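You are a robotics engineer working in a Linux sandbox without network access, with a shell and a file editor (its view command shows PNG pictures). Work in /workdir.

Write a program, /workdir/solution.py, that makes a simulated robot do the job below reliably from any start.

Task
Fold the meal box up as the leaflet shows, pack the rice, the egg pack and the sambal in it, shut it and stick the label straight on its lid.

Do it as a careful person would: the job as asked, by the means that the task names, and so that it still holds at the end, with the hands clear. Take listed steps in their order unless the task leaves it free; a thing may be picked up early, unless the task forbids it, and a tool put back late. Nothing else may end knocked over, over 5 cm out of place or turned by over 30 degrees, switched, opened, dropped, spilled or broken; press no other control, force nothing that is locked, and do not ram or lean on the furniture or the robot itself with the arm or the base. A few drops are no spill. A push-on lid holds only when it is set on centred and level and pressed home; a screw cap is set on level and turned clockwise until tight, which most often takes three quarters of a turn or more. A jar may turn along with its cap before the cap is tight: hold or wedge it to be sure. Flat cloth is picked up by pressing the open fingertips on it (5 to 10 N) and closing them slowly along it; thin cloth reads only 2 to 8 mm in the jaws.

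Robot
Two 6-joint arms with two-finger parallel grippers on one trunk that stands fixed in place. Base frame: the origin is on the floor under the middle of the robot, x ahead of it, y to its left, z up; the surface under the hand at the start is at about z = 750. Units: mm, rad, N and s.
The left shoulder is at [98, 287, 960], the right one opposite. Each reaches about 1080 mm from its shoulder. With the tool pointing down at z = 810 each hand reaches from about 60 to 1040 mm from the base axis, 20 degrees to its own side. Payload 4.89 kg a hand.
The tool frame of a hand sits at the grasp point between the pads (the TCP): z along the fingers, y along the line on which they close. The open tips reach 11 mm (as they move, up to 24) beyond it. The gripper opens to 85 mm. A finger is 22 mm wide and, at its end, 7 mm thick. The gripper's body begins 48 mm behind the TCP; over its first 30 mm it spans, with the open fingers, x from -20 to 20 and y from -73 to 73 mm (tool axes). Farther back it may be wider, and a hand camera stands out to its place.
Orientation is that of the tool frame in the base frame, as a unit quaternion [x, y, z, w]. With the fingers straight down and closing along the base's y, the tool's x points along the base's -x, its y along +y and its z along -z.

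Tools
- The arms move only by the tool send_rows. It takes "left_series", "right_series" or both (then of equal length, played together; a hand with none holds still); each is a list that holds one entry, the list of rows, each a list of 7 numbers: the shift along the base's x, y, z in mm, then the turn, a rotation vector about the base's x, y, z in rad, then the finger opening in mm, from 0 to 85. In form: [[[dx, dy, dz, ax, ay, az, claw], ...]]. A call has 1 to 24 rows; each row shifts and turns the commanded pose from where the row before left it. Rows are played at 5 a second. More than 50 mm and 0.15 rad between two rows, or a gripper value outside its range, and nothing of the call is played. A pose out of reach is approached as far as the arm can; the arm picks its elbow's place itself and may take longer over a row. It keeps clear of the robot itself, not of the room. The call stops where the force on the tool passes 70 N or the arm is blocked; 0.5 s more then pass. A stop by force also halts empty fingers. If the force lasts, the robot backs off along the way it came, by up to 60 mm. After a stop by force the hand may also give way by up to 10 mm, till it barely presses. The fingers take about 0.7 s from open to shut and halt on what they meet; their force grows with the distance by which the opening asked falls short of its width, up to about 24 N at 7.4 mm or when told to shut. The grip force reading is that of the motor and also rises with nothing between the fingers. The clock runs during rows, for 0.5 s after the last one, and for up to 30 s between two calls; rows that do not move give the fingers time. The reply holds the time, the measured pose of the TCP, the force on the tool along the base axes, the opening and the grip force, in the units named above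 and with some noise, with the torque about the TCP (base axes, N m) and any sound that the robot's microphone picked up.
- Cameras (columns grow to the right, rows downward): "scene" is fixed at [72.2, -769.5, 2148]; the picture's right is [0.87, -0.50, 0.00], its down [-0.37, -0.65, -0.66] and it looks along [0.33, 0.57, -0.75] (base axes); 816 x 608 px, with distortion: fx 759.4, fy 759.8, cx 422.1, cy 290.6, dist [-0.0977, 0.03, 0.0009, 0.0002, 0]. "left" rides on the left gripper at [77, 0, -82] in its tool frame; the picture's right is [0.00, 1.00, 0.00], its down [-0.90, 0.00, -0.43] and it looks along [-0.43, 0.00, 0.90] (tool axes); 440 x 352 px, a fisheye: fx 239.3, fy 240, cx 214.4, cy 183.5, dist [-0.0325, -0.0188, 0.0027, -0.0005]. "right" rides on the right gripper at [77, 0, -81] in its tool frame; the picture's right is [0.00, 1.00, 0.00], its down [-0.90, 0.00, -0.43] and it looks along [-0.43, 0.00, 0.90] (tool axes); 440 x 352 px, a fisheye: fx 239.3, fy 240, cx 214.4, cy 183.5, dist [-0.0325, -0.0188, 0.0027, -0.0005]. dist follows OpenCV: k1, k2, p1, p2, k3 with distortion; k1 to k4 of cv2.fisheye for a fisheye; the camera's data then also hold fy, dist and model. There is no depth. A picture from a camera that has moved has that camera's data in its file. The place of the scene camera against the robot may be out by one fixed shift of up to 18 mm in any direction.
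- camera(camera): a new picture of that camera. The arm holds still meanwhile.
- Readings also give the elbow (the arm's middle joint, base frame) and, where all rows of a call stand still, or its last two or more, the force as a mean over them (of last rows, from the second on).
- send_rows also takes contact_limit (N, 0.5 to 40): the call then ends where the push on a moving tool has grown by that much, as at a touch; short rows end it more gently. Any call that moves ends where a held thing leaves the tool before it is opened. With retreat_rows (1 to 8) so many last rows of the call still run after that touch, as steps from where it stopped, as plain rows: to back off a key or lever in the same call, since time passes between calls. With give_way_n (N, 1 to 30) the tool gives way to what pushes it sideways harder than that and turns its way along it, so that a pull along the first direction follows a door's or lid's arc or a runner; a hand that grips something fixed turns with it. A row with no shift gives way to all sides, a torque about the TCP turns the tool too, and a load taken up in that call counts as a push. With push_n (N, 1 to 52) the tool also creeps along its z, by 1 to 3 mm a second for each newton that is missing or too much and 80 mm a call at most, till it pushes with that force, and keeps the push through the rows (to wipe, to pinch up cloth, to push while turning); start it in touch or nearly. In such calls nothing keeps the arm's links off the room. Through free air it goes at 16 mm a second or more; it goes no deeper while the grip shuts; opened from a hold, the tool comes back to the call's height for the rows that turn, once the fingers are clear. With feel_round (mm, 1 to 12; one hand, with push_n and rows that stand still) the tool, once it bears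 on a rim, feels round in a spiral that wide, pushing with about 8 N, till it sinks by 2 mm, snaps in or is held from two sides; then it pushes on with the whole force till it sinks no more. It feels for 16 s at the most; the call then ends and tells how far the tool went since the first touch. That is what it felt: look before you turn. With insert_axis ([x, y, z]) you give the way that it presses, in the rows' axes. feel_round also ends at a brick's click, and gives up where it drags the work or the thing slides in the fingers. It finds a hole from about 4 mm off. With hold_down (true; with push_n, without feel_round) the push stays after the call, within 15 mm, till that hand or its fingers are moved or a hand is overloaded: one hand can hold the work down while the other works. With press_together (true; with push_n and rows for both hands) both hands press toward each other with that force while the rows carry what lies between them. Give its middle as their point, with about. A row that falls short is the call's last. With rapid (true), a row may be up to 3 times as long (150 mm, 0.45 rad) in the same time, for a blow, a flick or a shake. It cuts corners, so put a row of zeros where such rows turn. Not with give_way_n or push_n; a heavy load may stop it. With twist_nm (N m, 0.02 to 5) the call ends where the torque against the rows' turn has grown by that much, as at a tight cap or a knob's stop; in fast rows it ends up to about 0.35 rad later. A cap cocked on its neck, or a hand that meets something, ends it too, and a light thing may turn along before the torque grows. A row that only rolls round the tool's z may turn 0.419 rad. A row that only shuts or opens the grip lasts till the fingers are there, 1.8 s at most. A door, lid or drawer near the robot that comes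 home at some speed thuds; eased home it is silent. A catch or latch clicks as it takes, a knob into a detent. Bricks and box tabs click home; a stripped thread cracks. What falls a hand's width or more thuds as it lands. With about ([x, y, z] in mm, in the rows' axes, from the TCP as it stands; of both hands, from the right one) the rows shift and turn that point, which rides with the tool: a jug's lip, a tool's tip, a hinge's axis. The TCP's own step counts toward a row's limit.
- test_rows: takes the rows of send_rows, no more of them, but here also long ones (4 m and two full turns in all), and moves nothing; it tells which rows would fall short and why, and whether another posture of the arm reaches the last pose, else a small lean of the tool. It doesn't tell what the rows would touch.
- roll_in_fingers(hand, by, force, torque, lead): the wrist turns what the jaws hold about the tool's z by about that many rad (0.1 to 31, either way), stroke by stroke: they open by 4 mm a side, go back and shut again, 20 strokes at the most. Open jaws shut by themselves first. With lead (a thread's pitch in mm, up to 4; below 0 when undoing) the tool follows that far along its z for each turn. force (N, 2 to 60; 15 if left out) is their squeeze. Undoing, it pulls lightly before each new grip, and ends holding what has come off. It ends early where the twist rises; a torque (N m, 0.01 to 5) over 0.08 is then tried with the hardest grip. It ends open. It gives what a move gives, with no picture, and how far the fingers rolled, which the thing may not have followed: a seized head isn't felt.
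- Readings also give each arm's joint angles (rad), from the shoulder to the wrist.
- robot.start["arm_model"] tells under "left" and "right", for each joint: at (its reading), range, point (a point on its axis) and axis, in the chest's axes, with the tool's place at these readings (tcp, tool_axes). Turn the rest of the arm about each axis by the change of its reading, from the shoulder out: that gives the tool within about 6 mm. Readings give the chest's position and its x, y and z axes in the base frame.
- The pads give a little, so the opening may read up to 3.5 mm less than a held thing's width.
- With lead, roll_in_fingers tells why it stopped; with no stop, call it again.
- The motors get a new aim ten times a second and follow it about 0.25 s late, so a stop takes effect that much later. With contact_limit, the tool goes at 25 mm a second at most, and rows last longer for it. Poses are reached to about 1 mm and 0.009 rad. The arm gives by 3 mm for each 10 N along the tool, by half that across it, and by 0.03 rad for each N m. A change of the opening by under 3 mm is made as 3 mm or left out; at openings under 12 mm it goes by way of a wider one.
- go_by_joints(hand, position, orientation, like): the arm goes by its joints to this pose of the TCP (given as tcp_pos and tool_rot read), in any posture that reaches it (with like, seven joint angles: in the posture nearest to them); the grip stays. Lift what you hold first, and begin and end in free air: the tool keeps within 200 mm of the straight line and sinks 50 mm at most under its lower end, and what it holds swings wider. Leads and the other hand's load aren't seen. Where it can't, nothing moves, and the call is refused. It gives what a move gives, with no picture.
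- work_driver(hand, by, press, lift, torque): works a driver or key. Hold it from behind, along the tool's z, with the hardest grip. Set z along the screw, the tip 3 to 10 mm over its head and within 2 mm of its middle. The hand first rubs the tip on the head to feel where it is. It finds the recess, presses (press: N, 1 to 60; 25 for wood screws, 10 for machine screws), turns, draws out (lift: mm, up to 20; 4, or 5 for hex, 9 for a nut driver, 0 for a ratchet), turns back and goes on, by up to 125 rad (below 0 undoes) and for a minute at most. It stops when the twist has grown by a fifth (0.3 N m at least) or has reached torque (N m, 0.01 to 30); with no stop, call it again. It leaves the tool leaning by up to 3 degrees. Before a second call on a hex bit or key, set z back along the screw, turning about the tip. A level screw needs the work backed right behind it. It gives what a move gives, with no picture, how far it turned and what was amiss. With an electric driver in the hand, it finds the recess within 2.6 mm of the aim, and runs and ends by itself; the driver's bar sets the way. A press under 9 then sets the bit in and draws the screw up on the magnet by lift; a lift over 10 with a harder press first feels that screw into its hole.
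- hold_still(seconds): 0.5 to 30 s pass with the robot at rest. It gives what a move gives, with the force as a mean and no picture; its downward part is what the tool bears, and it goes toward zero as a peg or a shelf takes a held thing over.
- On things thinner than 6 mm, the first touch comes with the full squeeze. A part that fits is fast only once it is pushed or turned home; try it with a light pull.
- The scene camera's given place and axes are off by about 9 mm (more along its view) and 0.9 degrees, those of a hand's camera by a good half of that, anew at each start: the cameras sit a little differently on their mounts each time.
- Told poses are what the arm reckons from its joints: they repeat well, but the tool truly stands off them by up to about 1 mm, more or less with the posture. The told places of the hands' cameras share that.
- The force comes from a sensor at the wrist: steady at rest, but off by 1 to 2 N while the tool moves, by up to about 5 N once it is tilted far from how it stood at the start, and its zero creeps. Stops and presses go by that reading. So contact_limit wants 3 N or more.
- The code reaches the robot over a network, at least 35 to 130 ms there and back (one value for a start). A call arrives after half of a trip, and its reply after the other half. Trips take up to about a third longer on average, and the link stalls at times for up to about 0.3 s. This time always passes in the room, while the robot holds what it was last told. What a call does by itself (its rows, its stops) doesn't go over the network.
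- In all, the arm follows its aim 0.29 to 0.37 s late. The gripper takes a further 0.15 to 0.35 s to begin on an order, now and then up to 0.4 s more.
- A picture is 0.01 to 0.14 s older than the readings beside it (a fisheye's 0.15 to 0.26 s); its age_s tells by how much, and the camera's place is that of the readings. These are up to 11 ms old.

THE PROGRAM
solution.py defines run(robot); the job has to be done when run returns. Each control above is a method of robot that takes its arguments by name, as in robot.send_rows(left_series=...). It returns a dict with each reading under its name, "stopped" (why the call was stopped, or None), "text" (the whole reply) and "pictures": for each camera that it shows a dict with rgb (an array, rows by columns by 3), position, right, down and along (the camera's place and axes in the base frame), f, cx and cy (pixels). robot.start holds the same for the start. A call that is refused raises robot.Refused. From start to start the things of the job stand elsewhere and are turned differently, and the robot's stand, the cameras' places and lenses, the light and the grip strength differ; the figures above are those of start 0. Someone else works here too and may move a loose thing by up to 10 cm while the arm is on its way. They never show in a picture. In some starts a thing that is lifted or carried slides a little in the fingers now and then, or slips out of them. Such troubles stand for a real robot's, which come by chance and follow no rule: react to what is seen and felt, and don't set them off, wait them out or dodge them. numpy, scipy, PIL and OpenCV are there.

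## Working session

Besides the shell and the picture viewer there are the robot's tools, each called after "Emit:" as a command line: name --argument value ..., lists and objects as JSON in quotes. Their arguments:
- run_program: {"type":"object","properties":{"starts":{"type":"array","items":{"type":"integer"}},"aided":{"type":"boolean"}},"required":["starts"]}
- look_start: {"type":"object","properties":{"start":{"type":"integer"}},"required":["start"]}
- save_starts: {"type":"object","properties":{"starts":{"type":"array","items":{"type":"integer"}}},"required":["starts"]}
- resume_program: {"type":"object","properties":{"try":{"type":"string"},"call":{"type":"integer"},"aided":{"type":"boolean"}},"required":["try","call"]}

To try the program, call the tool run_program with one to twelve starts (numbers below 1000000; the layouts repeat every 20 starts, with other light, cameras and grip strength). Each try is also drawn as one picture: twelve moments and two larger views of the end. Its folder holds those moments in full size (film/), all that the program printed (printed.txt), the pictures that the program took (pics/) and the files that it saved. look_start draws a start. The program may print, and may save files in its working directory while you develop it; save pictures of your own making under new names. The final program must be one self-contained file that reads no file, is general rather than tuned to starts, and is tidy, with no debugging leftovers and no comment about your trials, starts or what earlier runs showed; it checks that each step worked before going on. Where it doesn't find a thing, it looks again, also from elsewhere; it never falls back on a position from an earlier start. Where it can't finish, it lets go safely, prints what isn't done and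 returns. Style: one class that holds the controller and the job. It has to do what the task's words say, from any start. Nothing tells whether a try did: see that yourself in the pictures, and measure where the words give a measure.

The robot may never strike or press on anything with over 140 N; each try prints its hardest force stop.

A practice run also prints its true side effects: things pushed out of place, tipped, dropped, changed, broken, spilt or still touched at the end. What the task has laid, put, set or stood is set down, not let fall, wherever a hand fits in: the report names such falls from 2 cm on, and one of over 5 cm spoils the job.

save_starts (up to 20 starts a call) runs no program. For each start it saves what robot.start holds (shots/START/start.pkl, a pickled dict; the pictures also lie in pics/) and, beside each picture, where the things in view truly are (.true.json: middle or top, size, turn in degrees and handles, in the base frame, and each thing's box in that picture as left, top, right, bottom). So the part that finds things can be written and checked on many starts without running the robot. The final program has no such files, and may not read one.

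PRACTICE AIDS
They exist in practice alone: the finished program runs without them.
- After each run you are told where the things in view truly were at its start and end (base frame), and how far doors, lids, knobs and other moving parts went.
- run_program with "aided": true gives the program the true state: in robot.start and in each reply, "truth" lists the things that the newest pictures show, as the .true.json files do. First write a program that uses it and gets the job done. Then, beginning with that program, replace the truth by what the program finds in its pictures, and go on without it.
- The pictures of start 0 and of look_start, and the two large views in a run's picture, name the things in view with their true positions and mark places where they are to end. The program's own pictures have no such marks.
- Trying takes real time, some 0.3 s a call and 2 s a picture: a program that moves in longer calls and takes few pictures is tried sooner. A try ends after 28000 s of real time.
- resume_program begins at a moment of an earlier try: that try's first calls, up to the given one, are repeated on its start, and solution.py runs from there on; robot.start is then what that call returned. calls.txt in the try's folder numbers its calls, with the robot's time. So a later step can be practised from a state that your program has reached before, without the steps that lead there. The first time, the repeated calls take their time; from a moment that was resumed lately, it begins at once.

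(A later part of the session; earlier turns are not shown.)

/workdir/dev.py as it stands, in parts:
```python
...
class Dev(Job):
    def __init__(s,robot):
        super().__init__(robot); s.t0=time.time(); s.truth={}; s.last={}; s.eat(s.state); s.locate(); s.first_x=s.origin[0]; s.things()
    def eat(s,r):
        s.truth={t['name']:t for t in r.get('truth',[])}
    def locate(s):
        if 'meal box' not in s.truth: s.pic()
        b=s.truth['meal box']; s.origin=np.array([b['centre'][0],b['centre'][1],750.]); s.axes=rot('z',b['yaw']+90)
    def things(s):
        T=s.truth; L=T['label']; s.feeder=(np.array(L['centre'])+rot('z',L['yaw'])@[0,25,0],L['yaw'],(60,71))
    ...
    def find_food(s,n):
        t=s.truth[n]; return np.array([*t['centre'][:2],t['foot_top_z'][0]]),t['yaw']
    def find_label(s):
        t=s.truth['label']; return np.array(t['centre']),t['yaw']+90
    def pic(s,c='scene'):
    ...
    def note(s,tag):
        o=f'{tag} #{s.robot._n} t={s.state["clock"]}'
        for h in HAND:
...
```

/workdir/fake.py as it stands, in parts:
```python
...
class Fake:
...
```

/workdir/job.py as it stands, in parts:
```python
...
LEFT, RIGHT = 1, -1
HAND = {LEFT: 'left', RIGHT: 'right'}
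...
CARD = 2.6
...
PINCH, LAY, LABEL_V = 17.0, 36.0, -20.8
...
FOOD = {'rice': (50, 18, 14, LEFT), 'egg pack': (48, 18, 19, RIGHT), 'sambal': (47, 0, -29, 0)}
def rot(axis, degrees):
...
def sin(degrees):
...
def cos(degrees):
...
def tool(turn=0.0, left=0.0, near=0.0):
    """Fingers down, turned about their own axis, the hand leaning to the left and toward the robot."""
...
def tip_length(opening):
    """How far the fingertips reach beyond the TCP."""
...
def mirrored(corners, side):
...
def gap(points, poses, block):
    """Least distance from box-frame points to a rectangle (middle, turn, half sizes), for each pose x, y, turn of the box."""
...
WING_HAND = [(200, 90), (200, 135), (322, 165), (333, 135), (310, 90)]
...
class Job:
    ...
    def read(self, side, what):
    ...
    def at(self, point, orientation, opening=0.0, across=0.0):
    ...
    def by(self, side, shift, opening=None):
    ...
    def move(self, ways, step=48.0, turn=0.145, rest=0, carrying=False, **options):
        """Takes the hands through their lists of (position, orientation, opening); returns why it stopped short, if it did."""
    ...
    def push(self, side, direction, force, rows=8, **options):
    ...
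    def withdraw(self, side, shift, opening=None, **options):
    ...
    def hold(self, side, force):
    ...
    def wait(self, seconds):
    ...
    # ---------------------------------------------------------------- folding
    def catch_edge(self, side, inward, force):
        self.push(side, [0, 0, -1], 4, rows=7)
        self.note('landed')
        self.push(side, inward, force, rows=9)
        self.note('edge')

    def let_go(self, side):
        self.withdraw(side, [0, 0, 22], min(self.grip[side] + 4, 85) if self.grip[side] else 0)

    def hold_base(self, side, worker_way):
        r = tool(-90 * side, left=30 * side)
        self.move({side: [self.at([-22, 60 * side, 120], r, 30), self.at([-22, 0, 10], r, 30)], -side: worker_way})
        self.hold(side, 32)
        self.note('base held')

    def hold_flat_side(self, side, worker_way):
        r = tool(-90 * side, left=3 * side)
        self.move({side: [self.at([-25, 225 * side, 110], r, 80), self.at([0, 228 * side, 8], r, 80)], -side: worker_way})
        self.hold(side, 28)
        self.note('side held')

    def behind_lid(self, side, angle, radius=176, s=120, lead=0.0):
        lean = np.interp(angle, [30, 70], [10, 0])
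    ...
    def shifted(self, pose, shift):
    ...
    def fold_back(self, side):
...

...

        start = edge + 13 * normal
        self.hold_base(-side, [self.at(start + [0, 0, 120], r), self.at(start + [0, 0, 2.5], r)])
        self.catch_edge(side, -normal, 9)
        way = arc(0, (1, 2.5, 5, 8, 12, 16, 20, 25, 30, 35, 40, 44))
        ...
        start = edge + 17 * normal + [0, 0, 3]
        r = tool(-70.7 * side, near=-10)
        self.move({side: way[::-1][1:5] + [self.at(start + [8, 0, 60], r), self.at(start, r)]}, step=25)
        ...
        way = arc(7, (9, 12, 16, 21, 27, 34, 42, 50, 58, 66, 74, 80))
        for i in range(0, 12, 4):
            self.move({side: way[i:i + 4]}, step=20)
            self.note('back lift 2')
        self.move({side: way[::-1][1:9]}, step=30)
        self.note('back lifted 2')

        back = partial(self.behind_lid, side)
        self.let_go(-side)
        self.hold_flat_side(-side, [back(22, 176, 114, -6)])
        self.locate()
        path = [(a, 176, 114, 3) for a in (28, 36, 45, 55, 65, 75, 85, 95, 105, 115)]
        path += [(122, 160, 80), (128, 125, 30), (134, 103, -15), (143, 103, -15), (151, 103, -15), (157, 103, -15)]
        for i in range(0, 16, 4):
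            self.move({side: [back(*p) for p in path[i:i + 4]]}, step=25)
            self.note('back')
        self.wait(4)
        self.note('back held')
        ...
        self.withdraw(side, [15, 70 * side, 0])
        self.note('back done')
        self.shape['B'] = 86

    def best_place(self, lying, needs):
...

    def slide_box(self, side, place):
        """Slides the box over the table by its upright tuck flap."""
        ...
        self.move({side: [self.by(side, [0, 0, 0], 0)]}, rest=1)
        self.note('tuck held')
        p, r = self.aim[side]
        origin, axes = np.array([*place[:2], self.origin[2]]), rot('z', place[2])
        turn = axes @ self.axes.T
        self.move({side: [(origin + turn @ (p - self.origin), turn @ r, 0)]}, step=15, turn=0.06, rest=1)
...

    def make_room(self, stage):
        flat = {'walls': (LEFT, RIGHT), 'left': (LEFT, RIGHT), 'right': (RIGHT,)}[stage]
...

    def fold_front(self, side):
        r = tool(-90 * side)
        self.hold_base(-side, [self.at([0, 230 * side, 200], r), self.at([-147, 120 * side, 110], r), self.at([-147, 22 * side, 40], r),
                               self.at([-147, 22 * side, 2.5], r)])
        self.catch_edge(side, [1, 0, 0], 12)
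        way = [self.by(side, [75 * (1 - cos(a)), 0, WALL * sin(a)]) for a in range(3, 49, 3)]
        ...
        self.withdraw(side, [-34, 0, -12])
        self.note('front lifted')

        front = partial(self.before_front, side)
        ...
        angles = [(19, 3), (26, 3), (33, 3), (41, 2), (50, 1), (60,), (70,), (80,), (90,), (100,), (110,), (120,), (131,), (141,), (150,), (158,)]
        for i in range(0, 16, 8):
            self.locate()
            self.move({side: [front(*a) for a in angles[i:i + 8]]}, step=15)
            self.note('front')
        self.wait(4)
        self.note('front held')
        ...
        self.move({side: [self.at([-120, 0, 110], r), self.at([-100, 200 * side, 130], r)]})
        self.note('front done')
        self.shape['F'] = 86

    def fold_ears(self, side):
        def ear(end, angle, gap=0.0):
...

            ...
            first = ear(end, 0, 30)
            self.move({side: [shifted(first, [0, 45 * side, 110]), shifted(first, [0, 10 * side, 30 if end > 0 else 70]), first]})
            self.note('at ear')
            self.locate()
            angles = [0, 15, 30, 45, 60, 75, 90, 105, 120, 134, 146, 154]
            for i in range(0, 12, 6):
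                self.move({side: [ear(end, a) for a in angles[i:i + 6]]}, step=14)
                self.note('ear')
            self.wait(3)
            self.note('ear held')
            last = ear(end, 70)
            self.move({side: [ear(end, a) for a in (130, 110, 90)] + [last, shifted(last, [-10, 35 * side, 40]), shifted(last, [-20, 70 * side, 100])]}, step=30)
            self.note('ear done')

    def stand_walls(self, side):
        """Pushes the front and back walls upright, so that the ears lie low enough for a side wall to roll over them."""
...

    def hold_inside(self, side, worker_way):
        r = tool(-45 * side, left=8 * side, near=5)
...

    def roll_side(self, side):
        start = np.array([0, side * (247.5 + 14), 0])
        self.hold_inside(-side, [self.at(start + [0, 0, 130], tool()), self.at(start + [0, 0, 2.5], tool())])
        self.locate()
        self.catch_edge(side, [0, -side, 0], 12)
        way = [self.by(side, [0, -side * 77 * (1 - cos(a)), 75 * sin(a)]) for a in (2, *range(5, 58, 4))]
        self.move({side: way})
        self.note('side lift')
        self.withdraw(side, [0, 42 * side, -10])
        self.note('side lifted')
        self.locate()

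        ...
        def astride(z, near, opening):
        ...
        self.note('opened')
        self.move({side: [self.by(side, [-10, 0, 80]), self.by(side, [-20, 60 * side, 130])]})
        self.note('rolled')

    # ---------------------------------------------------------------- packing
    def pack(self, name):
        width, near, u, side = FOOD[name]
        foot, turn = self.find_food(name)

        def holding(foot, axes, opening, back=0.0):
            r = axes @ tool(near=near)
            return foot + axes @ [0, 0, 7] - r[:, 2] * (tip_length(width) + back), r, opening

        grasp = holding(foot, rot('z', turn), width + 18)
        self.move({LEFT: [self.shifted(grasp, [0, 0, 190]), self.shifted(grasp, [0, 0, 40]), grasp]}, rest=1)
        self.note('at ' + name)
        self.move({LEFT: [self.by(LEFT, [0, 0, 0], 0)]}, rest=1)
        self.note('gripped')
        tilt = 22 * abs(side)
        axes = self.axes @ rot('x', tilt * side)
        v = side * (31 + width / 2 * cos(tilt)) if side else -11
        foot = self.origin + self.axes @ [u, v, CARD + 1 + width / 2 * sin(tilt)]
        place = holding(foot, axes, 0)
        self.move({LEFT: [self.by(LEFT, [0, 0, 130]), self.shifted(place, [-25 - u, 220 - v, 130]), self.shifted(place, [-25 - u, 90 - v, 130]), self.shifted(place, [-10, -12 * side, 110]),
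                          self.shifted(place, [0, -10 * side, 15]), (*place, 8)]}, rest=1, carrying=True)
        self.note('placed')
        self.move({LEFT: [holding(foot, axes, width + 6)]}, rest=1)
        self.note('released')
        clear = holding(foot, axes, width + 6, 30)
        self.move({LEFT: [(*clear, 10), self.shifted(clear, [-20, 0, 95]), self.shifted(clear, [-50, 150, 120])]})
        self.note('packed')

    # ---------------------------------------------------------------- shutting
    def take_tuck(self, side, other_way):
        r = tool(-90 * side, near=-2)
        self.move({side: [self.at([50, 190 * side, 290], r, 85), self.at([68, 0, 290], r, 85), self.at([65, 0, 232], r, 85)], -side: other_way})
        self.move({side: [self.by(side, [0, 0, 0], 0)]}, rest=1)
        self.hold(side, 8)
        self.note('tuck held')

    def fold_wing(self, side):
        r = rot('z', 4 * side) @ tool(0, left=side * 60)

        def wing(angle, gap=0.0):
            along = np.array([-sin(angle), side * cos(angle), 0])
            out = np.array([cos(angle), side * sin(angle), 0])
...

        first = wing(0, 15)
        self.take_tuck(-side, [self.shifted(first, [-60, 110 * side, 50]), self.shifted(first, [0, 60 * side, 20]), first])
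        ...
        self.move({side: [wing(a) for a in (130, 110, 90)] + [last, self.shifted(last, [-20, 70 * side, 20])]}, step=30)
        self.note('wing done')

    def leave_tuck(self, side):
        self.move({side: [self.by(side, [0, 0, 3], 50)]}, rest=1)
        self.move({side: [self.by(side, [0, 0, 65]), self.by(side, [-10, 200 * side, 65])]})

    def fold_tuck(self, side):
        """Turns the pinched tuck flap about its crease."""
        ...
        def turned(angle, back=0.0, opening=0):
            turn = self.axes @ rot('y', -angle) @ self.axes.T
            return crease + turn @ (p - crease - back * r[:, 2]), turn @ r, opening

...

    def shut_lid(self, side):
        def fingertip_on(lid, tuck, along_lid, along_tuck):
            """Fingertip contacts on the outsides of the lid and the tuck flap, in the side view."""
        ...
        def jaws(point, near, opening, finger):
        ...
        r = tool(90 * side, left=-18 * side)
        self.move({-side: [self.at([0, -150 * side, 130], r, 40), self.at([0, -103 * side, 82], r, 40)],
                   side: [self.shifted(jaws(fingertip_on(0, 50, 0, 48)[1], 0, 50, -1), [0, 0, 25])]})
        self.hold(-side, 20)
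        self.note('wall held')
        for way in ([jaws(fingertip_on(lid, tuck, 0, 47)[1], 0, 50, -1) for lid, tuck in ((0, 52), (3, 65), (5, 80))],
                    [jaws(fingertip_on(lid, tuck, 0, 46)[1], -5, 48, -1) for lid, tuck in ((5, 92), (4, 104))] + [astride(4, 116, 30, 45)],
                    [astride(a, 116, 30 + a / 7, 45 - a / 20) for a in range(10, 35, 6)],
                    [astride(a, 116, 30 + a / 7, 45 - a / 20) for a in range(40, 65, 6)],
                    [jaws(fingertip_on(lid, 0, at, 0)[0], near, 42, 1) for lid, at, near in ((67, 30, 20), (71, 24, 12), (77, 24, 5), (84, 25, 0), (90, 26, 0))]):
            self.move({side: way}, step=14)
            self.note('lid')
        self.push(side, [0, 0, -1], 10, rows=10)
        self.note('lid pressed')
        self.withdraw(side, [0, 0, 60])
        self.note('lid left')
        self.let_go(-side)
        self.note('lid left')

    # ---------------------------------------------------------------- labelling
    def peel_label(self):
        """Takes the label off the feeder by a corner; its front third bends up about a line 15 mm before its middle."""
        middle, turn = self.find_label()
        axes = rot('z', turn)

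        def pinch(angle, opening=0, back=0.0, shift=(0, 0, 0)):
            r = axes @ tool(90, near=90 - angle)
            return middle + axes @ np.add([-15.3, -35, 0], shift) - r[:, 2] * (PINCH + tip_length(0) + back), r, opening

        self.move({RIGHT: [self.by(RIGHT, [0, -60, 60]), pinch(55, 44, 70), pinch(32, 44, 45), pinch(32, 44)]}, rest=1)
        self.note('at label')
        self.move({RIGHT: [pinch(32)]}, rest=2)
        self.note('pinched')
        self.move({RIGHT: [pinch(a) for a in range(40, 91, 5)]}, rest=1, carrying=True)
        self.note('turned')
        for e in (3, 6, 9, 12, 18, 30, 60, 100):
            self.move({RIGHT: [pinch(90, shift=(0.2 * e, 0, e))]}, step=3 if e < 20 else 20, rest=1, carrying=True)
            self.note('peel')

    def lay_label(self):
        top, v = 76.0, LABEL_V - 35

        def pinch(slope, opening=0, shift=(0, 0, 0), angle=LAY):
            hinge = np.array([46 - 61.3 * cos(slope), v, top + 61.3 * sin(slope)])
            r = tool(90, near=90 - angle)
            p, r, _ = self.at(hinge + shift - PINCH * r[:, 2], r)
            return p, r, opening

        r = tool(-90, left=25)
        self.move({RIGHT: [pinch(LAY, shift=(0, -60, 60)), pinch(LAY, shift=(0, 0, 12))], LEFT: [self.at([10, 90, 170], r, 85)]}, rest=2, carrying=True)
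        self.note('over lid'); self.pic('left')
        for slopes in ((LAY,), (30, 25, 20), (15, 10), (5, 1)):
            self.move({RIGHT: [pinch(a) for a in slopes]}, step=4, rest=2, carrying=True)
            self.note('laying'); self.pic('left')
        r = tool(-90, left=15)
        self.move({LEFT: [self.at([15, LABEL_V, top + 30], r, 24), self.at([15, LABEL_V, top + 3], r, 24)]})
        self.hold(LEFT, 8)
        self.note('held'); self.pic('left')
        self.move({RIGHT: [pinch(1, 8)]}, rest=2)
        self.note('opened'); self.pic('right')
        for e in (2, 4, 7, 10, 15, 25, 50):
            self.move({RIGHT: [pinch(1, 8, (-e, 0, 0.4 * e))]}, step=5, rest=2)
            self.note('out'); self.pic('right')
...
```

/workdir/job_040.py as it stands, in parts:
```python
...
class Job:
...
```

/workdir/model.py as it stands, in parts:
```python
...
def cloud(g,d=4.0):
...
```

```bash
cd /workdir; cat runs/046_start0/printed.txt | cut -c1-220; grep -n "wing\|tuck" runs/045_start0/printed.txt | cut -c1-200 | tail -12
```

```text
[510.  60. -10.]
None
None
wing done #143 t=346.3 |l [4.9 179.5 155. ] F[-1. -0.9 4. ] w0 | Lwing=86 box[-1.9 -0.4 1. ] yaw0 tilt0 egg [19.6 -54. 13. ] y2 t0
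tuck held #149 t=359.9 |l [64.8 1.4 218.3] F[-0.1 -0.6 7. ] w3 |r [91.6 -135.3 130.8] F[0.2 -1.4 0.9] w0 | rice[9.3 57.6 13. ] y2 t0 egg [21.4 -52.5 13. ] y2 t0 samb[-28.1 -11.6 13. ] y0 t0
wing #150 t=361.5 |l [64.2 1.3 218.3] F[-1.5 -0.3 8.7] w3 |r [51.4 -132.6 131.2] F[3.2 -1. 0.8] w0 | Rwing=26 box[-1.2 0.7 0. ] yaw-1 tilt0 rice[9.3 57.6 13. ] y1 t0 egg [19.4 -53. 13. ] y1 t0 samb[-29.5 -9.9 12. ] y0 t0
wing #151 t=362.8 |r [23.2 -105.4 130.6] F[0.2 -1.9 1.2] w0 | Rwing=73 box[-1.2 0.7 0. ] yaw-1 tilt0 samb[-29.5 -9.9 13. ] y0 t0
wing #152 t=364.1 |l [64.7 1.3 218.2] F[0.4 -1.4 6.7] w3 |r [22.7 -74. 131. ] F[-0.2 -3.9 0. ] w0 | Rwing=118 box[-1.2 0.7 0. ] yaw-1 tilt0
wing #153 t=365.5 |l [65.4 1.4 218.2] F[0.6 -0.5 8.8] w3 |r [32.5 -57.3 131.1] F[-1.1 -2.6 0.6] w0 | Rwing=151 box[-1.2 0.7 1. ] yaw-1 tilt0 egg [19.4 -53. 14. ] y1 t0
wing done #155 t=371.2 |r [4.9 -179. 150.9] F[0. -0.5 0.6] w0 | Rwing=86 box[-1.2 0.7 1. ] yaw0 tilt0 egg [19.4 -53. 13. ] y1 t0
tuck #156 t=372.5 |l [53. 1. 216.6] F[-1.3 -0.8 9.3] w3 | tuck=21 lid=4 box[-0.2 1. 3. ] yaw0 tilt3 rice[10.3 57.8 15. ] y1 t3 egg [20.4 -52.8 15. ] y1 t3 samb[-28.3 -10.6 17. ] y0 t3
tuck #157 t=374.0 |l [40.7 0.6 207.4] F[-1.6 -0.7 9. ] w3 | tuck=53 box[1. 0.2 3. ] yaw0 tilt2 rice[11.5 57. 15. ] y1 t2 egg [22.6 -53.3 15. ] y1 t2 samb[-26.2 -11.2 16. ] y0 t2
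     >> ['the left forearm leant on something, up to 30 N', 'stopped in row 5 (left hand): the arm was blocked (forearm on something outside); the commanded pose is now the measured one']
tuck #158 t=376.0 |l [35.9 0.8 189.6] F[-1.5 0.4 2.1] w3 | tuck=94 lid=2 box[2.2 -0.5 1. ] yaw0 tilt1 rice[12.4 57.3 14. ] y1 t1 egg [22.6 -53.3 14. ] y1 t1 samb[-26.2 -11.2 14. ] y0 t1
tuck done #162 t=384.0 |l [-3.7 1.4 238.1] F[-0.4 -1. -0.9] w40 | tuck=52 lid=1 box[1.9 0.4 0. ] yaw0 tilt0 rice[12.4 57.3 13. ] y1 t0 egg [22.6 -53.3 13. ] y1 t0 samb[-26.2 -11.2 12. ] y0 t0
wall held #165 t=390.1 |l [54.3 15. 248.1] F[-0.6 -0. 0.8] w50 |r [0.7 -101.9 73.7] F[-2.9 -0.8 20.7] w42 | 
lid #166 t=392.1 |l [31.3 15.1 197.3] F[0. 0.3 2.7] w50 | tuck=75 lid=8 B=90
lid #167 t=393.4 |l [33.2 14.8 165.7] F[-1. 0.4 4.7] w44 | tuck=114
lid #168 t=395.1 |l [-6.3 15.3 139.6] F[-0.1 0.6 4.5] w45 | Rwing=88 lid=32 Lwing=87
lid #169 t=396.8 |l [-28.1 15.1 97.2] F[-4.2 -0.1 4.6] w45 | tuck=115 Rwing=89 lid=62 Lwing=89
     >> ['stopped in row 5 (left hand): the held thing left the tool; the commanded pose is now the measured one']
lid #171 t=399.5 |l [-55.7 14.3 75.9] F[-0.1 -0.2 2.9] w41 | tuck=91 lid=89 rice[9.5 56.6 13. ] y1 t0
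lid pressed #172 t=402.2 |l [-54.8 14.5 71.1] F[0.5 0.4 9.3] w43 | tuck=88 lid=91
lid left #173 t=403.6 |l [-55.5 14.3 127. ] F[0.2 -0.7 0.1] w42 | 
lid left #174 t=404.7 |r [-0.1 -102.4 87.3] F[0. -0.2 0.1] w45 | 
127.3191785812378
19:tuck held #137 t=335.1 |l [90.7 135.4 135.1] F[-0.8 0.1 3.7] w0 |r [65.1 -0. 219.2] F[0.2 -0.3 7.6] w3 | lid=-1 samb[-28.3 -10.6 13. ] y0 t0
20:wing #138 t=336.7 |l [50.4 133.4 135.2] F[1.6 0.2 3.3] w0 |r [64.6 0.2 219.2] F[-1.8 -1.2 8.8] w3 | Lwing=27 box[-1.9 -0.4 0. ] yaw1 tilt0 rice[7.6 56.1 13. ] y2 t0 egg [19.6 -54. 13. ] y2 t0 samb[
21:wing #139 t=338.0 |l [23.2 106.1 134.6] F[0.2 1.1 3.7] w0 | Lwing=72 box[-1.9 -0.4 1. ] yaw1 tilt0 samb[-30.1 -12.1 13. ] y1 t0
22:wing #140 t=339.3 |l [22.1 74.1 135.1] F[-0.9 2.6 3.7] w0 | Lwing=118 box[-1.9 -0.4 1. ] yaw1 tilt0
23:wing #141 t=340.6 |l [31.6 56.9 135.2] F[-2.3 1.2 5.2] w0 |r [65.2 0.1 219.2] F[0.3 0.6 7.5] w3 | Lwing=150 box[-1.9 -0.4 1. ] yaw1 tilt0 egg [19.6 -54. 14. ] y2 t0
24:wing done #143 t=346.3 |l [4.9 179.5 155. ] F[-1. -0.9 4. ] w0 | Lwing=86 box[-1.9 -0.4 1. ] yaw0 tilt0 egg [19.6 -54. 13. ] y2 t0
```

```bash
cd /workdir; python - <<'E'
s=open('job.py').read()
def rep(a,b,n=1):
    global s
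    assert s.count(a)>=1,a
    s=s.replace(a,b) if n==0 else s.replace(a,b,n)
def cut(a,b,new):
    global s
    i=s.index(a); j=s.index(b,i) if b else len(s); s=s[:i]+new+s[j:]

cut("    def catch_edge(","    def let_go(",'''    def catch_edge(self, side, inward, force):
        """Lands the shut fingers beside a flat flap and presses them against its cut edge."""
        if self.move({side: [self.by(side, [0, 0, -5])]}, step=0.7, contact_limit=3):
            self.push(side, [0, 0, -1], 4, rows=5)
        else:
            self.move({side: [self.by(side, [0, 0, 2])]})
        self.note('landed')
        self.push(side, inward, force, rows=9)
        self.note('edge')

    def overlook(self, side):
        return self.at([-10, 240 * side, 230], tool(-90 * side, left=15 * side), 85)

    def approach(self, hover):
        """Takes the hands to their places over the box, and follows if it has been moved meanwhile."""
        for _ in range(4):
            self.move(hover())
            if self.locate() < 6:
                return
        raise RuntimeError('the box does not stay in its place')

''')
cut("    def hold_base(","    def hold_flat_side(",'''    def hold_base(self, side, start, r):
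        """One hand presses the base on the table while the other one comes down to its start."""
        lean = tool(-90 * side, left=30 * side)
        self.approach(lambda: {side: [self.at([-22, 70 * side, 110], lean, 30)], -side: [self.at(start + [0, 0, 110], r)]})
        self.move({side: [self.at([-22, 0, 10], lean, 30)]})
        self.hold(side, 32)
        self.note('base held')
        self.locate()

''')
rep("""        self.hold(side, 28)
        self.note('side held')
""","""        self.hold(side, 28)
        self.note('side held')
        self.locate()
""")
rep("""        self.hold_base(-side, [self.at(start + [0, 0, 120], r), self.at(start + [0, 0, 2.5], r)])
""","""        self.hold_base(-side, start, r)
        self.move({side: [self.at(start + [0, 0, 3], r)]}, rest=1)
""")
rep("r = tool(-70.7 * side, near=-10)","r = tool(-70.7 * side, near=-10)")
rep("""        for i in range(0, 12, 4):
            self.move({side: way[i:i + 4]}, step=20)
            self.note('back lift 2')
""","""        self.move({side: way}, step=20)
        self.note('back lift 2')
""")
rep("""        self.note('back lifted 2')
""","""        self.shape['back'] = 22
        self.note('back lifted 2')
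""")
rep("""        self.hold_flat_side(-side, [back(22, 176, 114, -6)])
        self.locate()
""","""        self.hold_flat_side(-side, [back(22, 176, 114, -6)])
""")
rep("""        for i in range(0, 16, 4):
            self.move({side: [back(*p) for p in path[i:i + 4]]}, step=25)
            self.note('back')
""","""        self.move({side: [back(*p) for p in path]}, step=25)
""")
rep("""        self.note('back done')
        self.shape['B'] = 86
""","""        self.let_go(-side)
        self.move({s: [self.by(s, [0, 0, 110]), self.overlook(s)] for s in HAND})
        self.shape['back'] = 86
        self.note('back done')
        self.locate()
""")
cut("    def slide_box(","    def make_room(",'''    def slide_box(self, place):
        """Slides the box over the table by its upright tuck flap."""
        if place is None:
            return
        side = RIGHT
        r = tool(-90 * side, near=-4)
        self.move({side: [self.at([70, 190 * side, 290], r, 85)], -side: [self.overlook(-side)]})
        self.approach(lambda: {side: [self.at([84, 0, 290], r, 85)]})
        self.move({side: [self.at([79, 0, 228], r, 85)]})
        self.move({side: [self.by(side, [0, 0, 0], 0)]}, rest=1)
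        self.note('tuck held')
        p, r = self.aim[side]
        origin, axes = np.array([*place[:2], self.origin[2]]), rot('z', place[2])
        turn = axes @ self.axes.T
        old = self.origin, self.axes
        self.origin, self.axes = origin, axes
        self.move({side: [(origin + turn @ (p - old[0]), turn @ r, 0)], -side: [self.overlook(-side)]}, step=15, turn=0.06, rest=1)
        self.move({side: [self.by(side, [0, 0, 0], 60)]}, rest=1)
        self.move({side: [self.by(side, [4, 0, 65]), self.by(side, [-10, 190 * side, 65]), self.overlook(side)]})
        self.note('slid')
        self.locate()

''')
rep("""        self.hold_base(-side, [self.at([0, 230 * side, 200], r), self.at([-147, 120 * side, 110], r), self.at([-147, 22 * side, 40], r),
                               self.at([-147, 22 * side, 2.5], r)])
""","""        self.hold_base(-side, np.array([-147, 120 * side, 0]), r)
        self.move({side: [self.at([-147, 22 * side, 40], r), self.at([-147, 22 * side, 3], r)]}, rest=1)
""")
rep("""        self.note('front lifted')
""","""        self.shape['front'] = 19
        self.note('front lifted')
""")
rep("""        for i in range(0, 16, 8):
            self.locate()
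            self.move({side: [front(*a) for a in angles[i:i + 8]]}, step=15)
            self.note('front')
""","""        self.move({side: [front(*a) for a in angles]}, step=15)
""")
rep("""        self.note('front done')
        self.shape['F'] = 86
""","""        self.shape['front'] = 86
        self.note('front done')
""")
rep("""            self.move({side: [shifted(first, [0, 45 * side, 110]), shifted(first, [0, 10 * side, 30 if end > 0 else 70]), first]})
            self.note('at ear')
            self.locate()
            angles = [0, 15, 30, 45, 60, 75, 90, 105, 120, 134, 146, 154]
            for i in range(0, 12, 6):
                self.move({side: [ear(end, a) for a in angles[i:i + 6]]}, step=14)
                self.note('ear')
""","""            self.move({side: [shifted(first, [0, 45 * side, 110])]})
            self.locate()
            first = ear(end, 0, 30)
            self.move({side: [shifted(first, [0, 10 * side, 30 if end > 0 else 70]), first]})
            self.note('at ear')
            self.move({side: [ear(end, a) for a in (0, 15, 30, 45, 60, 75, 90, 105, 120, 134, 146, 154)]}, step=14)
""")
rep("""            self.note('ear done')
""","""            self.shape[HAND[side] + (' back ear' if end > 0 else ' front ear')] = 86
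            self.note('ear done')
""")
cut("    def hold_inside(","        self.catch_edge(side, [0, -side, 0], 12)",'''    def roll_side(self, side):
        start = np.array([0, side * (247.5 + 14), 0])
        r = tool(45 * side, left=-8 * side, near=5)
        self.approach(lambda: {-side: [self.at([-25, -150 * side, 150], r), self.at([-15, -40 * side, 120], r)], side: [self.at(start + [0, 0, 130], tool())]})
        self.move({-side: [self.at([-3, -28 * side, 6], r)]})
        self.hold(-side, 28)
        self.note('held')
        self.locate()
        self.move({side: [self.at(start + [0, 0, 3], tool())]}, rest=1)
''')
rep("""        self.note('side lifted')
""","""        self.shape[HAND[side] + ' inner'] = 20
        self.note('side lifted')
""")
rep("""        self.move({side: [self.by(side, [-10, 0, 80]), self.by(side, [-20, 60 * side, 130])]})
        self.note('rolled')
""","""        self.move({side: [self.by(side, [-10, 0, 80]), self.overlook(side)], -side: [self.overlook(-side)]})
        self.shape.update({f'{HAND[side]} {part}': 90 for part in ('outer', 'top', 'inner', 'front ear', 'back ear')}, front=89, back=89)
        self.note('rolled')
        self.locate()
""")
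cut("    def pack(","    # ---------------------------------------------------------------- shutting",'''    def pack(self, name):
        width, near, u, side = FOOD[name]

        def holding(foot, axes, opening, back=0.0):
            r = axes @ tool(near=near)
            return foot + axes @ [0, 0, 7] - r[:, 2] * (tip_length(width) + back), r, opening

        foot, turn = self.find_food(name)
        turn = (turn + 100) % 180 - 100
        self.move({LEFT: [(foot + rot('z', turn) @ [0, 0, 190], rot('z', turn) @ tool(), 85)]})
        self.look()
        self.move({LEFT: [self.shifted(holding(foot, rot('z', turn), width + 18), [0, 0, 70])]})
        self.look()
        foot, turn = self.find_food(name)
        turn = (turn + 100) % 180 - 100
        grasp = holding(foot, rot('z', turn), width + 18)
        self.move({LEFT: [self.shifted(grasp, [0, 0, 35]), grasp]}, rest=1)
        self.note('at ' + name)
        self.move({LEFT: [self.by(LEFT, [0, 0, 0], 0)]}, rest=1)
        self.note('gripped')
        tilt = 22 * abs(side)
        v = side * (31 + width / 2 * cos(tilt)) if side else -11

        def inside(opening, back=0.0):
            foot = self.origin + self.axes @ [u, v, CARD + 1 + width / 2 * sin(tilt)]
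            return holding(foot, self.axes @ rot('x', tilt * side), opening, back)

        self.move({LEFT: [self.by(LEFT, [0, 0, 110]), self.shifted(inside(0), [-25 - u, 230 - v, 110])]}, carrying=True)
        self.locate()
        place = inside(0)
        self.move({LEFT: [self.shifted(place, [-25 - u, 90 - v, 110]), self.shifted(place, [-10, -12 * side, 100]),
                          self.shifted(place, [0, -10 * side, 15]), (*place, 8)]}, rest=1, carrying=True)
        self.note('placed')
        self.move({LEFT: [inside(width + 6)]}, rest=1)
        clear = inside(width + 6, 30)
        self.move({LEFT: [(*clear, 10), self.shifted(clear, [-20, 0, 95]), self.at([-40, 0, 190], tool(), 85)]})
        self.note('packed')
        self.locate()
        self.move({LEFT: [self.at([-50, 240, 190], tool(), 85)]})

''')
rep("""        self.move({side: [self.at([50, 190 * side, 290], r, 85), self.at([68, 0, 290], r, 85), self.at([65, 0, 232], r, 85)], -side: other_way})
""","""        self.move({side: [self.at([50, 190 * side, 290], r, 85)]})
        self.approach(lambda: {side: [self.at([68, 0, 290], r, 85)], -side: [self.overlook(-side)]})
        self.move({side: [self.at([65, 0, 232], r, 85)]})
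""")
rep("def take_tuck(self, side, other_way)","def take_tuck(self, side)")
rep("""        self.note('tuck held')

    def fold_wing""","""        self.note('tuck held')
        self.locate()

    def fold_wing""")
cut("        first = wing(0, 15)","        self.wait(3)\n        last = wing","""        self.take_tuck(-side)
        first = wing(0, 15)
        self.move({side: [self.shifted(first, [-60, 110 * side, 50]), self.shifted(first, [0, 60 * side, 20]), first]})
        self.move({side: [wing(a) for a in (0, 15, 30, 45, 60, 75, 90, 105, 120, 134, 144, 150)]}, step=14)
        self.note('wing')
""")
rep("""        self.note('wing done')
""","""        self.move({side: [self.overlook(side)]})
        self.shape[HAND[side] + ' wing'] = 86
        self.note('wing done')
        self.locate()
""")
rep("""self.by(side, [-10, 200 * side, 65])]})
""","""self.by(side, [-10, 200 * side, 65]), self.overlook(side)]})
""")
cut("            return crease + turn @ (p - crease - back","    def shut_lid(","""            return crease + self.axes @ [angle / 8, 0, 0] + turn @ (p - crease - back * r[:, 2]), turn @ r, opening

        self.move({side: [turned(a) for a in range(8, 81, 8)]})
        self.note('tuck')
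        self.wait(3)
        self.move({side: [turned(a) for a in (72, 64, 56, 48)]})
        self.move({side: [turned(48, 0, 40)]}, rest=1)
        self.move({side: [turned(48, 55, 40)]})
        self.shape['tuck'] = 46
        self.note('tuck done')
        self.locate()

""")
cut("        self.move({-side: [self.at([0, -150 * side, 130], r, 40)","        self.push(side, [0, 0, -1], 10, rows=10)","""        self.move({-side: [self.at([0, -150 * side, 130], r, 40), self.at([0, -103 * side, 82], r, 40)],
                   side: [self.shifted(jaws(fingertip_on(0, 44, 0, 50)[1], 0, 50, -1), [0, 0, 25])]})
        self.hold(-side, 20)
        self.note('wall held')
        self.locate()
        for way in ([jaws(fingertip_on(lid, tuck, 0, 49)[1], 0, 50, -1) for lid, tuck in ((0, 46), (4, 58), (7, 70), (7, 82))],
                    [jaws(fingertip_on(lid, tuck, 0, 47)[1], -5, 48, -1) for lid, tuck in ((6, 93), (4, 104))] + [astride(4, 116, 30, 45)],
                    [astride(a, 116, 30 + a / 7, 45 - a / 20) for a in range(10, 65, 6)],
                    [jaws(fingertip_on(lid, 0, at, 0)[0], near, 42, 1) for lid, at, near in ((67, 30, 20), (71, 24, 12), (77, 24, 5), (84, 25, 0), (90, 26, 0))]):
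            self.move({side: way}, step=14)
            self.note('lid')
""")
cut("        self.withdraw(side, [0, 0, 60])\n        self.note('lid left')","    # ---------------------------------------------------------------- labelling","""        self.withdraw(side, [0, 0, 60])
        self.let_go(-side)
        self.move({s: [self.overlook(s)] for s in HAND})
        self.shape.update({'lid': 91, 'tuck': 90, 'left wing': 90, 'right wing': 90})
        self.note('lid shut')
        self.locate()

""")
cut("        middle, turn = self.find_label()","",'''        middle, turn = self.find_label()
        axes = rot('z', turn)
        self.move({RIGHT: [(middle + axes @ [10, 0, 110], axes @ tool(), 85)]})
        self.look()
        self.move({RIGHT: [(middle + axes @ [0, -20, 70], axes @ tool(70, near=10), 85)]})
        self.look()
        middle, turn = self.find_label()
        axes = rot('z', turn)

        def pinch(angle, opening=0, back=0.0, shift=(0, 0, 0)):
            r = axes @ tool(90, near=90 - angle)
            return middle + axes @ np.add([-15.3, -35, 0], shift) - r[:, 2] * (PINCH + tip_length(0) + back), r, opening

        self.move({RIGHT: [pinch(55, 44, 60), pinch(32, 44, 45)]})
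        self.look()
        self.move({RIGHT: [pinch(32, 44)]}, rest=1)
        self.move({RIGHT: [pinch(32)]}, rest=2)
        self.note('pinched')
        self.move({RIGHT: [pinch(a) for a in range(40, 91, 5)]}, rest=1, carrying=True)
        self.note('turned')
        self.move({RIGHT: [pinch(90, shift=(3, 0, 15))]}, step=2, rest=1, carrying=True)
        self.note('peel')
        self.move({RIGHT: [pinch(90, shift=(20, 0, 100))]}, step=20, carrying=True)
        self.note('peeled')

    def lay_label(self):
        top, v = 76.0, LABEL_V - 35

        def pinch(slope, opening=0, shift=(0, 0, 0)):
            hinge = np.array([46 - 61.3 * cos(slope), v, top + 61.3 * sin(slope)])
            r = tool(90, near=90 - LAY)
            p, r, _ = self.at(hinge + shift - PINCH * r[:, 2], r)
            return p, r, opening

        self.move({RIGHT: [pinch(LAY, shift=(0, -60, 60)), pinch(LAY, shift=(0, 0, 25))], LEFT: [self.at([10, 40, 190], tool(-90, left=15), 85)]}, rest=2, carrying=True)
        self.note('over lid')
        self.locate()
        self.move({RIGHT: [pinch(a) for a in (LAY, 30, 25, 20, 15, 10, 5, 1)]}, step=4, rest=1, carrying=True)
        self.note('laid')
        self.look()
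        r = tool(-90, left=15)
        self.move({LEFT: [self.at([15, LABEL_V, top + 30], r, 24), self.at([15, LABEL_V, top + 3], r, 24)]})
        self.hold(LEFT, 8)
        self.move({RIGHT: [pinch(1, 8)]}, rest=2)
        self.move({RIGHT: [pinch(1, 8, (-25, 0, 10))]}, step=3)
        self.note('out')
        self.move({RIGHT: [self.by(RIGHT, [-25, 0, 25]), self.by(RIGHT, [-20, -100, 80]), self.overlook(RIGHT)]})
        self.withdraw(LEFT, [0, 0, 15])
        for u in (30, 0, -30):
            for opening in (0, 60):
                self.move({LEFT: [self.by(LEFT, [0, 0, 8]), self.at([u, LABEL_V, top + 12], tool(), opening), self.at([u, LABEL_V, top + 2], tool(), opening)]})
                self.push(LEFT, [0, 0, -1], 8, rows=6)
        self.move({LEFT: [self.by(LEFT, [0, 0, 40]), self.at([0, 0, 210], tool(), 85)]})
        self.note('labelled')
        self.locate()

    # ---------------------------------------------------------------- the job
    def survey(self):
        for side in HAND:
            self.move({-side: [self.at([0, -330 * side, 280], tool(60 * side), 85)]})
            for point, r in (([90, 20, 330], tool(-10 * side)), ([60, 70, 230], tool(-90 * side)),
                             ([30, 150, 130], tool(-75 * side, left=35 * side)), ([-20, 60, 130], tool(0, near=25))):
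                self.move({side: [self.at(np.multiply(point, [1, side, 1]), r, 85)]}, rest=1)
                self.look()
        self.move({s: [self.overlook(s)] for s in HAND})

    def back_hand(self):
        """The hand that has the more room and the shorter way to its wing of the lid."""
        here = np.array([[*self.origin[:2], np.degrees(np.arctan2(self.axes[1, 0], self.axes[0, 0]))]])

        def cost(side):
            room = min(gap(mirrored(WING_HAND, side), here, block)[0] for block in (self.board, self.feeder))
            way = np.linalg.norm((self.origin + self.axes @ [290, 125 * side, 0])[:2] - [60, 420 * side])
            return 3 * max(12 - room, 0) + max(way - 760, 0)
        return min((RIGHT, LEFT), key=cost)

    def work(self):
        self.survey()
        self.fold_back(self.back_hand())
        self.slide_box(self.make_room('walls'))
        self.fold_front(RIGHT)
        self.fold_ears(RIGHT)
        self.let_go(LEFT)
        self.hold_flat_side(RIGHT, [self.by(LEFT, [0, 0, 100])])
        self.fold_ears(LEFT)
        self.stand_walls(LEFT)
        self.let_go(RIGHT)
        self.move({s: [self.by(s, [0, 20 * s, 80]), self.overlook(s)] for s in HAND})
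        self.locate()
        for side in HAND:
            self.slide_box(self.make_room(HAND[side]))
            self.roll_side(side)
        for name in FOOD:
            self.pack(name)
        self.fold_wing(LEFT)
        self.leave_tuck(RIGHT)
        self.fold_wing(RIGHT)
        self.fold_tuck(LEFT)
        self.shut_lid(LEFT)
        self.peel_label()
        self.lay_label()
''')
open('job.py','w').write(s)
E
cat > t2.py <<'E'
from fake import *
from dev import *
import sys,os
from scipy.spatial import cKDTree
from multiprocessing import Pool
NM={'back':'B','front':'F','lid':'lid','tuck':'tuck'}
for s_,k in(('left','L'),('right','R')):
    for a,b in(('front ear','fe'),('back ear','be'),('outer','out'),('top','top'),('inner','in'),('wing','wing')): NM[f'{s_} {a}']=k+b
class D(Dev):
    def note(s,t): s.tag=t
    def look(s): pass
    def locate(s):
        if not s.origin[0]: s.true_box()
        return 0
    def slide_box(s,p):
        if p is not None: s.slides=getattr(s,'slides',[])+[p.astype(int).tolist()]
        super().slide_box(p)
    def back_hand(s): s.bh=super().back_hand(); return s.bh
def boxd(P,c,yaw,half):
    q=np.abs((P-c)@rot('z',yaw))-half
    return (np.linalg.norm(np.maximum(q,0),axis=1)+np.minimum(q.max(1),0)).min()
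def links(a,q):
    p,R,A,P=a.fk(q); W=p-242*R[:,2]; E2=P[2]+A[2]*((P[1]-P[2])@A[2])
    segs=[('fore',P[2],P[3],48),('w1',P[3],P[4],44),('w2',P[4]+(P[4]-W)*0.0,W,44),('elb',P[2],E2,62),('upper',P[1],E2,58)]
    return [(n,np.linspace(x,y,int(np.linalg.norm(y-x)/20)+2),r) for n,x,y,r in segs]
def one(n):
    f=Fake(n); d=D(f); f.job=d; d.work(); T=f.T; seen={}
    L=T['label']; fe=(np.array(L['centre'])+rot('z',L['yaw'])@[0,41,-38],L['yaw'],np.array([60,55,37]))
    bo=(np.array([*d.board[0][:2],765]),d.board[1],np.array([60,138,15]))
    cur={}; prev=None
    for i,L in enumerate(f.log):
        h=L['h']; a=f.arm[h]; m=np.minimum(L['q']-a.rng[:,0],a.rng[:,1]-L['q']); out=[]
        if L['e']>1.5 or L['er']>1: out.append(('reach',-round(L['e'])))
        if m.min()<0.06: out.append((f'limit{m.argmin()}',round(m.min(),2)))
        if L['sv']<0.1: out.append(('sing',round(L['sv'],2)))
        C=np.vstack([c[::3] for k,c in model.cloud(round(L['g']),6.0).items()])@L['R'].T+L['p']; K=links(a,L['q'])
        if L['tag'] not in('at rice','at egg pack','at sambal','gripped','placed','packed','rolled'):
            v=boxd(C,*bo)
            if v<8: out.append(('board',round(v)))
        v=boxd(C,*fe)
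        if v<8 and L['tag'] not in('pinched','turned','peel','lid shut'): out.append(('feeder',round(v)))
        for nm,Q,r in K:
            z=Q[:,2].min()-750
            if z<95: out.append((nm+'_z',round(z)))
            v=boxd(Q,*fe)-r
            if v<15: out.append((nm+'_feeder',round(v)))
        cur[h]=(C,K)
        if len(cur)==2 and (i+1==len(f.log) or f.log[i+1]['h']==h or h=='right'):
            A=[np.vstack([cur[x][0][::2]]+[k[1] for k in cur[x][1]]) for x in cur]; Rr=[np.concatenate([0*cur[x][0][::2,0]]+[0*k[1][:,0]+k[2] for k in cur[x][1]]) for x in cur]
            from scipy.spatial.distance import cdist
            v=(cdist(A[0],A[1])-Rr[0][:,None]-Rr[1][None]).min()
            if v<20: out.append(('arms',round(v)))
        if os.environ.get('GEO'):
            p=L['B'].T@(L['p']-L['o']); R=L['B'].T@L['R']; pan=model.panels(**{NM[k]:v for k,v in L['shape'].items()})
            for dd,part,pn in model.clear(p,R,L['g'],pan,3):
                if part[:3] not in('pad','bac'): out.append((part+'/'+pn,dd))
            for nm,Q,r in K:
                for pn,(Rk,t,poly) in pan.items():
                    v=model.pdist((Q-L['o'])@L['B'],Rk,t,poly).min()-r
                    if v<10: out.append((nm+'/'+pn,round(v)))
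        for k,v in out:
            key=f"{L['tag']}>{h[0]}:{k}"; seen[key]=min(float(v),seen.get(key,1e9))
    return f"{n} t={round(f.clock)} calls={f._n} back={d.bh} {getattr(d,'slides',None)}\n    "+'; '.join(f'{k} {v:g}' for k,v in seen.items())
if __name__=='__main__':
    with Pool(2) as p:
        for r in p.imap(one,[int(a) for a in sys.argv[1:]] or range(20)): print(r,flush=True)
E
python - <<'E'
s=open('/workdir/dev.py').read()
i=s.index("    def locate(s):"); j=s.index("    def things(s)")
s=s[:i]+'''    def true_box(s):
        b=s.truth.get('meal box')
        if not b: return None
        old=s.origin; s.origin=np.array([b['centre'][0],b['centre'][1],750.]); s.axes=rot('z',b['yaw']+90)
        return np.linalg.norm(s.origin-old)
    def look(s):
        shot=dict(tag=s.tag,n=s.robot._n,shape=dict(s.shape),origin=s.origin,axes=s.axes,state={k:v for k,v in s.state.items() if k not in('pictures','truth','arm_model')},pics={})
        T={}
        for c in ('left','right'):
            shot['pics'][c]=s.pic(c); T.update(s.truth)
        s.truth=T; shot['truth']=T; s.known.update(T); s.shots.append(shot)
    def locate(s):
        s.look()
        if 'meal box' not in s.truth: T=s.truth; s.pic(); s.truth={**T,**s.truth}
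        return s.true_box() or 0
'''+s[j:]
s=s.replace("s.eat(s.state); s.locate();","s.tag='start'; s.shots=[]; s.eat(s.state); s.known=dict(s.truth); s.true_box();")
s=s.replace("t=s.truth[n]; return","t=s.known[n]; return").replace("t=s.truth['label']; return","t=s.known['label']; return")
s=s.replace("        o=f'{tag} #","        s.tag=tag; o=f'{tag} #")
open('/workdir/dev.py','w').write(s)
E
time python t2.py
```

```text
0 t=474 calls=222 back=1 [[510, 60, -10], [530, 50, 0]]
    edge>r:arms 19; side held>l:board -1; at ear>l:board 7; rolled over>l:arms 15; raised>r:arms 7; rolled over>r:arms 14; raised>l:arms 5
1 t=477 calls=222 back=-1 [[520, -20, -25], [530, -40, -15]]
    edge>r:arms 19; front done>r:feeder 5; rolled over>l:arms 15; raised>r:arms 7; rolled over>r:arms 14; raised>l:arms 5
2 t=482 calls=222 back=-1 [[521, 90, 10], [531, 50, 0]]
    edge>r:arms 19; side held>l:board -7; at ear>l:board -6; ear done>l:limit2 0.02; at ear>l:limit2 0.05; rolled over>l:arms 15; raised>r:arms 7; rolled over>r:arms 14; raised>l:arms 5
3 t=481 calls=222 back=-1 [[617, 80, -20], [617, 60, -5]]
    base held>r:feeder -21; landed>r:feeder -19; edge>r:feeder -17; back lift>r:feeder -22; back lifted>r:feeder -19; edge again>r:feeder -18; back lift 2>r:feeder 3; back lifted 2>r:feeder -2; edge>r:arms 19; rolled over>l:arms 15; raised>r:arms 7; rolled over>r:arms 14; raised>l:arms 5
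4 t=470 calls=215 back=1 [[544, 50, 0]]
    edge>r:arms 19; rolled over>l:arms 15; raised>r:arms 7; rolled over>r:arms 14; raised>l:arms 5
5 t=470 calls=215 back=1 [[580, 50, 0]]
    edge>r:arms 19; rolled over>l:arms 15; raised>r:arms 7; rolled over>r:arms 14; raised>l:arms 5
6 t=475 calls=222 back=-1 [[517, 20, 25], [567, 20, 15]]
    edge>r:arms 19; side held>l:board -6; at ear>l:board -5; ear done>l:limit2 0.06; rolled over>l:arms 15; raised>r:arms 7; rolled over>r:arms 14; raised>l:arms 5; lid shut>r:reach -342; lid shut>r:limit2 0; lid shut>r:limit1 0; lid shut>r:fore_z 51; lid shut>r:w1_z 92; lid shut>r:w2_z 86; lid shut>r:elb_z 51; lid shut>r:upper_z 51; lid shut>r:elb_feeder 0; lid shut>r:upper_feeder 2; pinched>r:reach -11; pinched>r:limit2 0
7 t=474 calls=222 back=-1 [[521, -70, 25], [521, -50, -10]]
    edge>r:arms 19; side held>l:board -8; at ear>l:board -7; rolled over>l:arms 15; raised>r:arms 7; rolled over>r:arms 14; raised>l:arms 5; lid shut>r:limit2 0; lid shut>r:reach -36
8 t=488 calls=229 back=1 [[520, 50, -5], [530, 30, -5], [530, 70, -5]]
    edge>r:arms 19; side held>l:board 4; at ear>l:board 7; rolled over>l:arms 15; raised>r:arms 7; rolled over>r:arms 14; raised>l:arms 5
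9 t=476 calls=222 back=1 [[646, -10, 10], [596, -20, -5]]
    edge>r:arms 19; rolled over>l:arms 15; raised>r:arms 7; rolled over>r:arms 14; raised>l:arms 5
10 t=480 calls=222 back=-1 [[523, 70, 0], [533, 50, 0]]
    edge>r:arms 19; rolled over>l:arms 15; raised>r:arms 7; rolled over>r:arms 14; raised>l:arms 5
11 t=469 calls=215 back=-1 [[610, -60, -15]]
    base held>r:feeder -1; landed>r:feeder 4; edge>r:feeder 6; back lift>r:feeder -10; back lifted>r:feeder -5; edge again>r:feeder -3; edge>r:arms 19; rolled over>l:arms 15; raised>r:arms 7; rolled over>r:arms 14; raised>l:arms 5
12 t=480 calls=222 back=-1 [[530, 70, -5], [530, 50, 0]]
    edge>r:arms 19; rolled over>l:arms 15; raised>r:arms 7; rolled over>r:arms 14; raised>l:arms 5
13 t=480 calls=222 back=-1 [[529, 120, 25], [529, 120, -5]]
    edge>r:arms 19; side held>l:board -7; at ear>l:board -6; ear done>l:limit2 0; ear done>l:reach -23; at ear>l:limit2 0; rolled over>l:arms 15; raised>r:arms 7; rolled over>r:arms 14; raised>l:arms 5
14 t=465 calls=215 back=1 [[541, 10, 5]]
    edge>r:arms 19; side held>l:board -6; at ear>l:board -5; rolled over>l:arms 15; raised>r:arms 7; rolled over>r:arms 14; raised>l:arms 5
15 t=471 calls=215 back=1 [[531, 30, 0]]
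    edge>r:arms 19; rolled over>l:arms 15; raised>r:arms 7; rolled over>r:arms 14; raised>l:arms 5
16 t=477 calls=222 back=-1 [[597, -80, -10], [597, -30, 0]]
    edge>r:arms 19; side lifted>l:board 8; rolled over>l:arms 15; raised>r:arms 7; side lifted>r:feeder -2; rolled over>r:arms 14; raised>l:arms 5
17 t=475 calls=222 back=-1 [[514, 40, 5], [534, 40, 0]]
    edge>r:arms 19; side held>l:board 4; at ear>l:board 2; rolled over>l:arms 15; raised>r:arms 7; rolled over>r:arms 14; raised>l:arms 5
18 t=477 calls=222 back=-1 [[616, -50, -10], [616, 10, 0]]
    edge>r:arms 19; rolled over>l:arms 15; raised>r:arms 7; side lifted>r:feeder -1; rolled over>r:arms 14; raised>l:arms 5
19 t=482 calls=222 back=-1 [[529, -70, -10], [529, -20, 0]]
    edge>r:arms 19; side lifted>l:board 8; rolled over>l:arms 15; raised>r:arms 7; side lifted>r:feeder -3; rolled over>r:arms 14; raised>l:arms 5; lid shut>r:reach -39; lid shut>r:limit2 0
real	1m35.927s
user	3m7.168s
sys	0m2.248s
```

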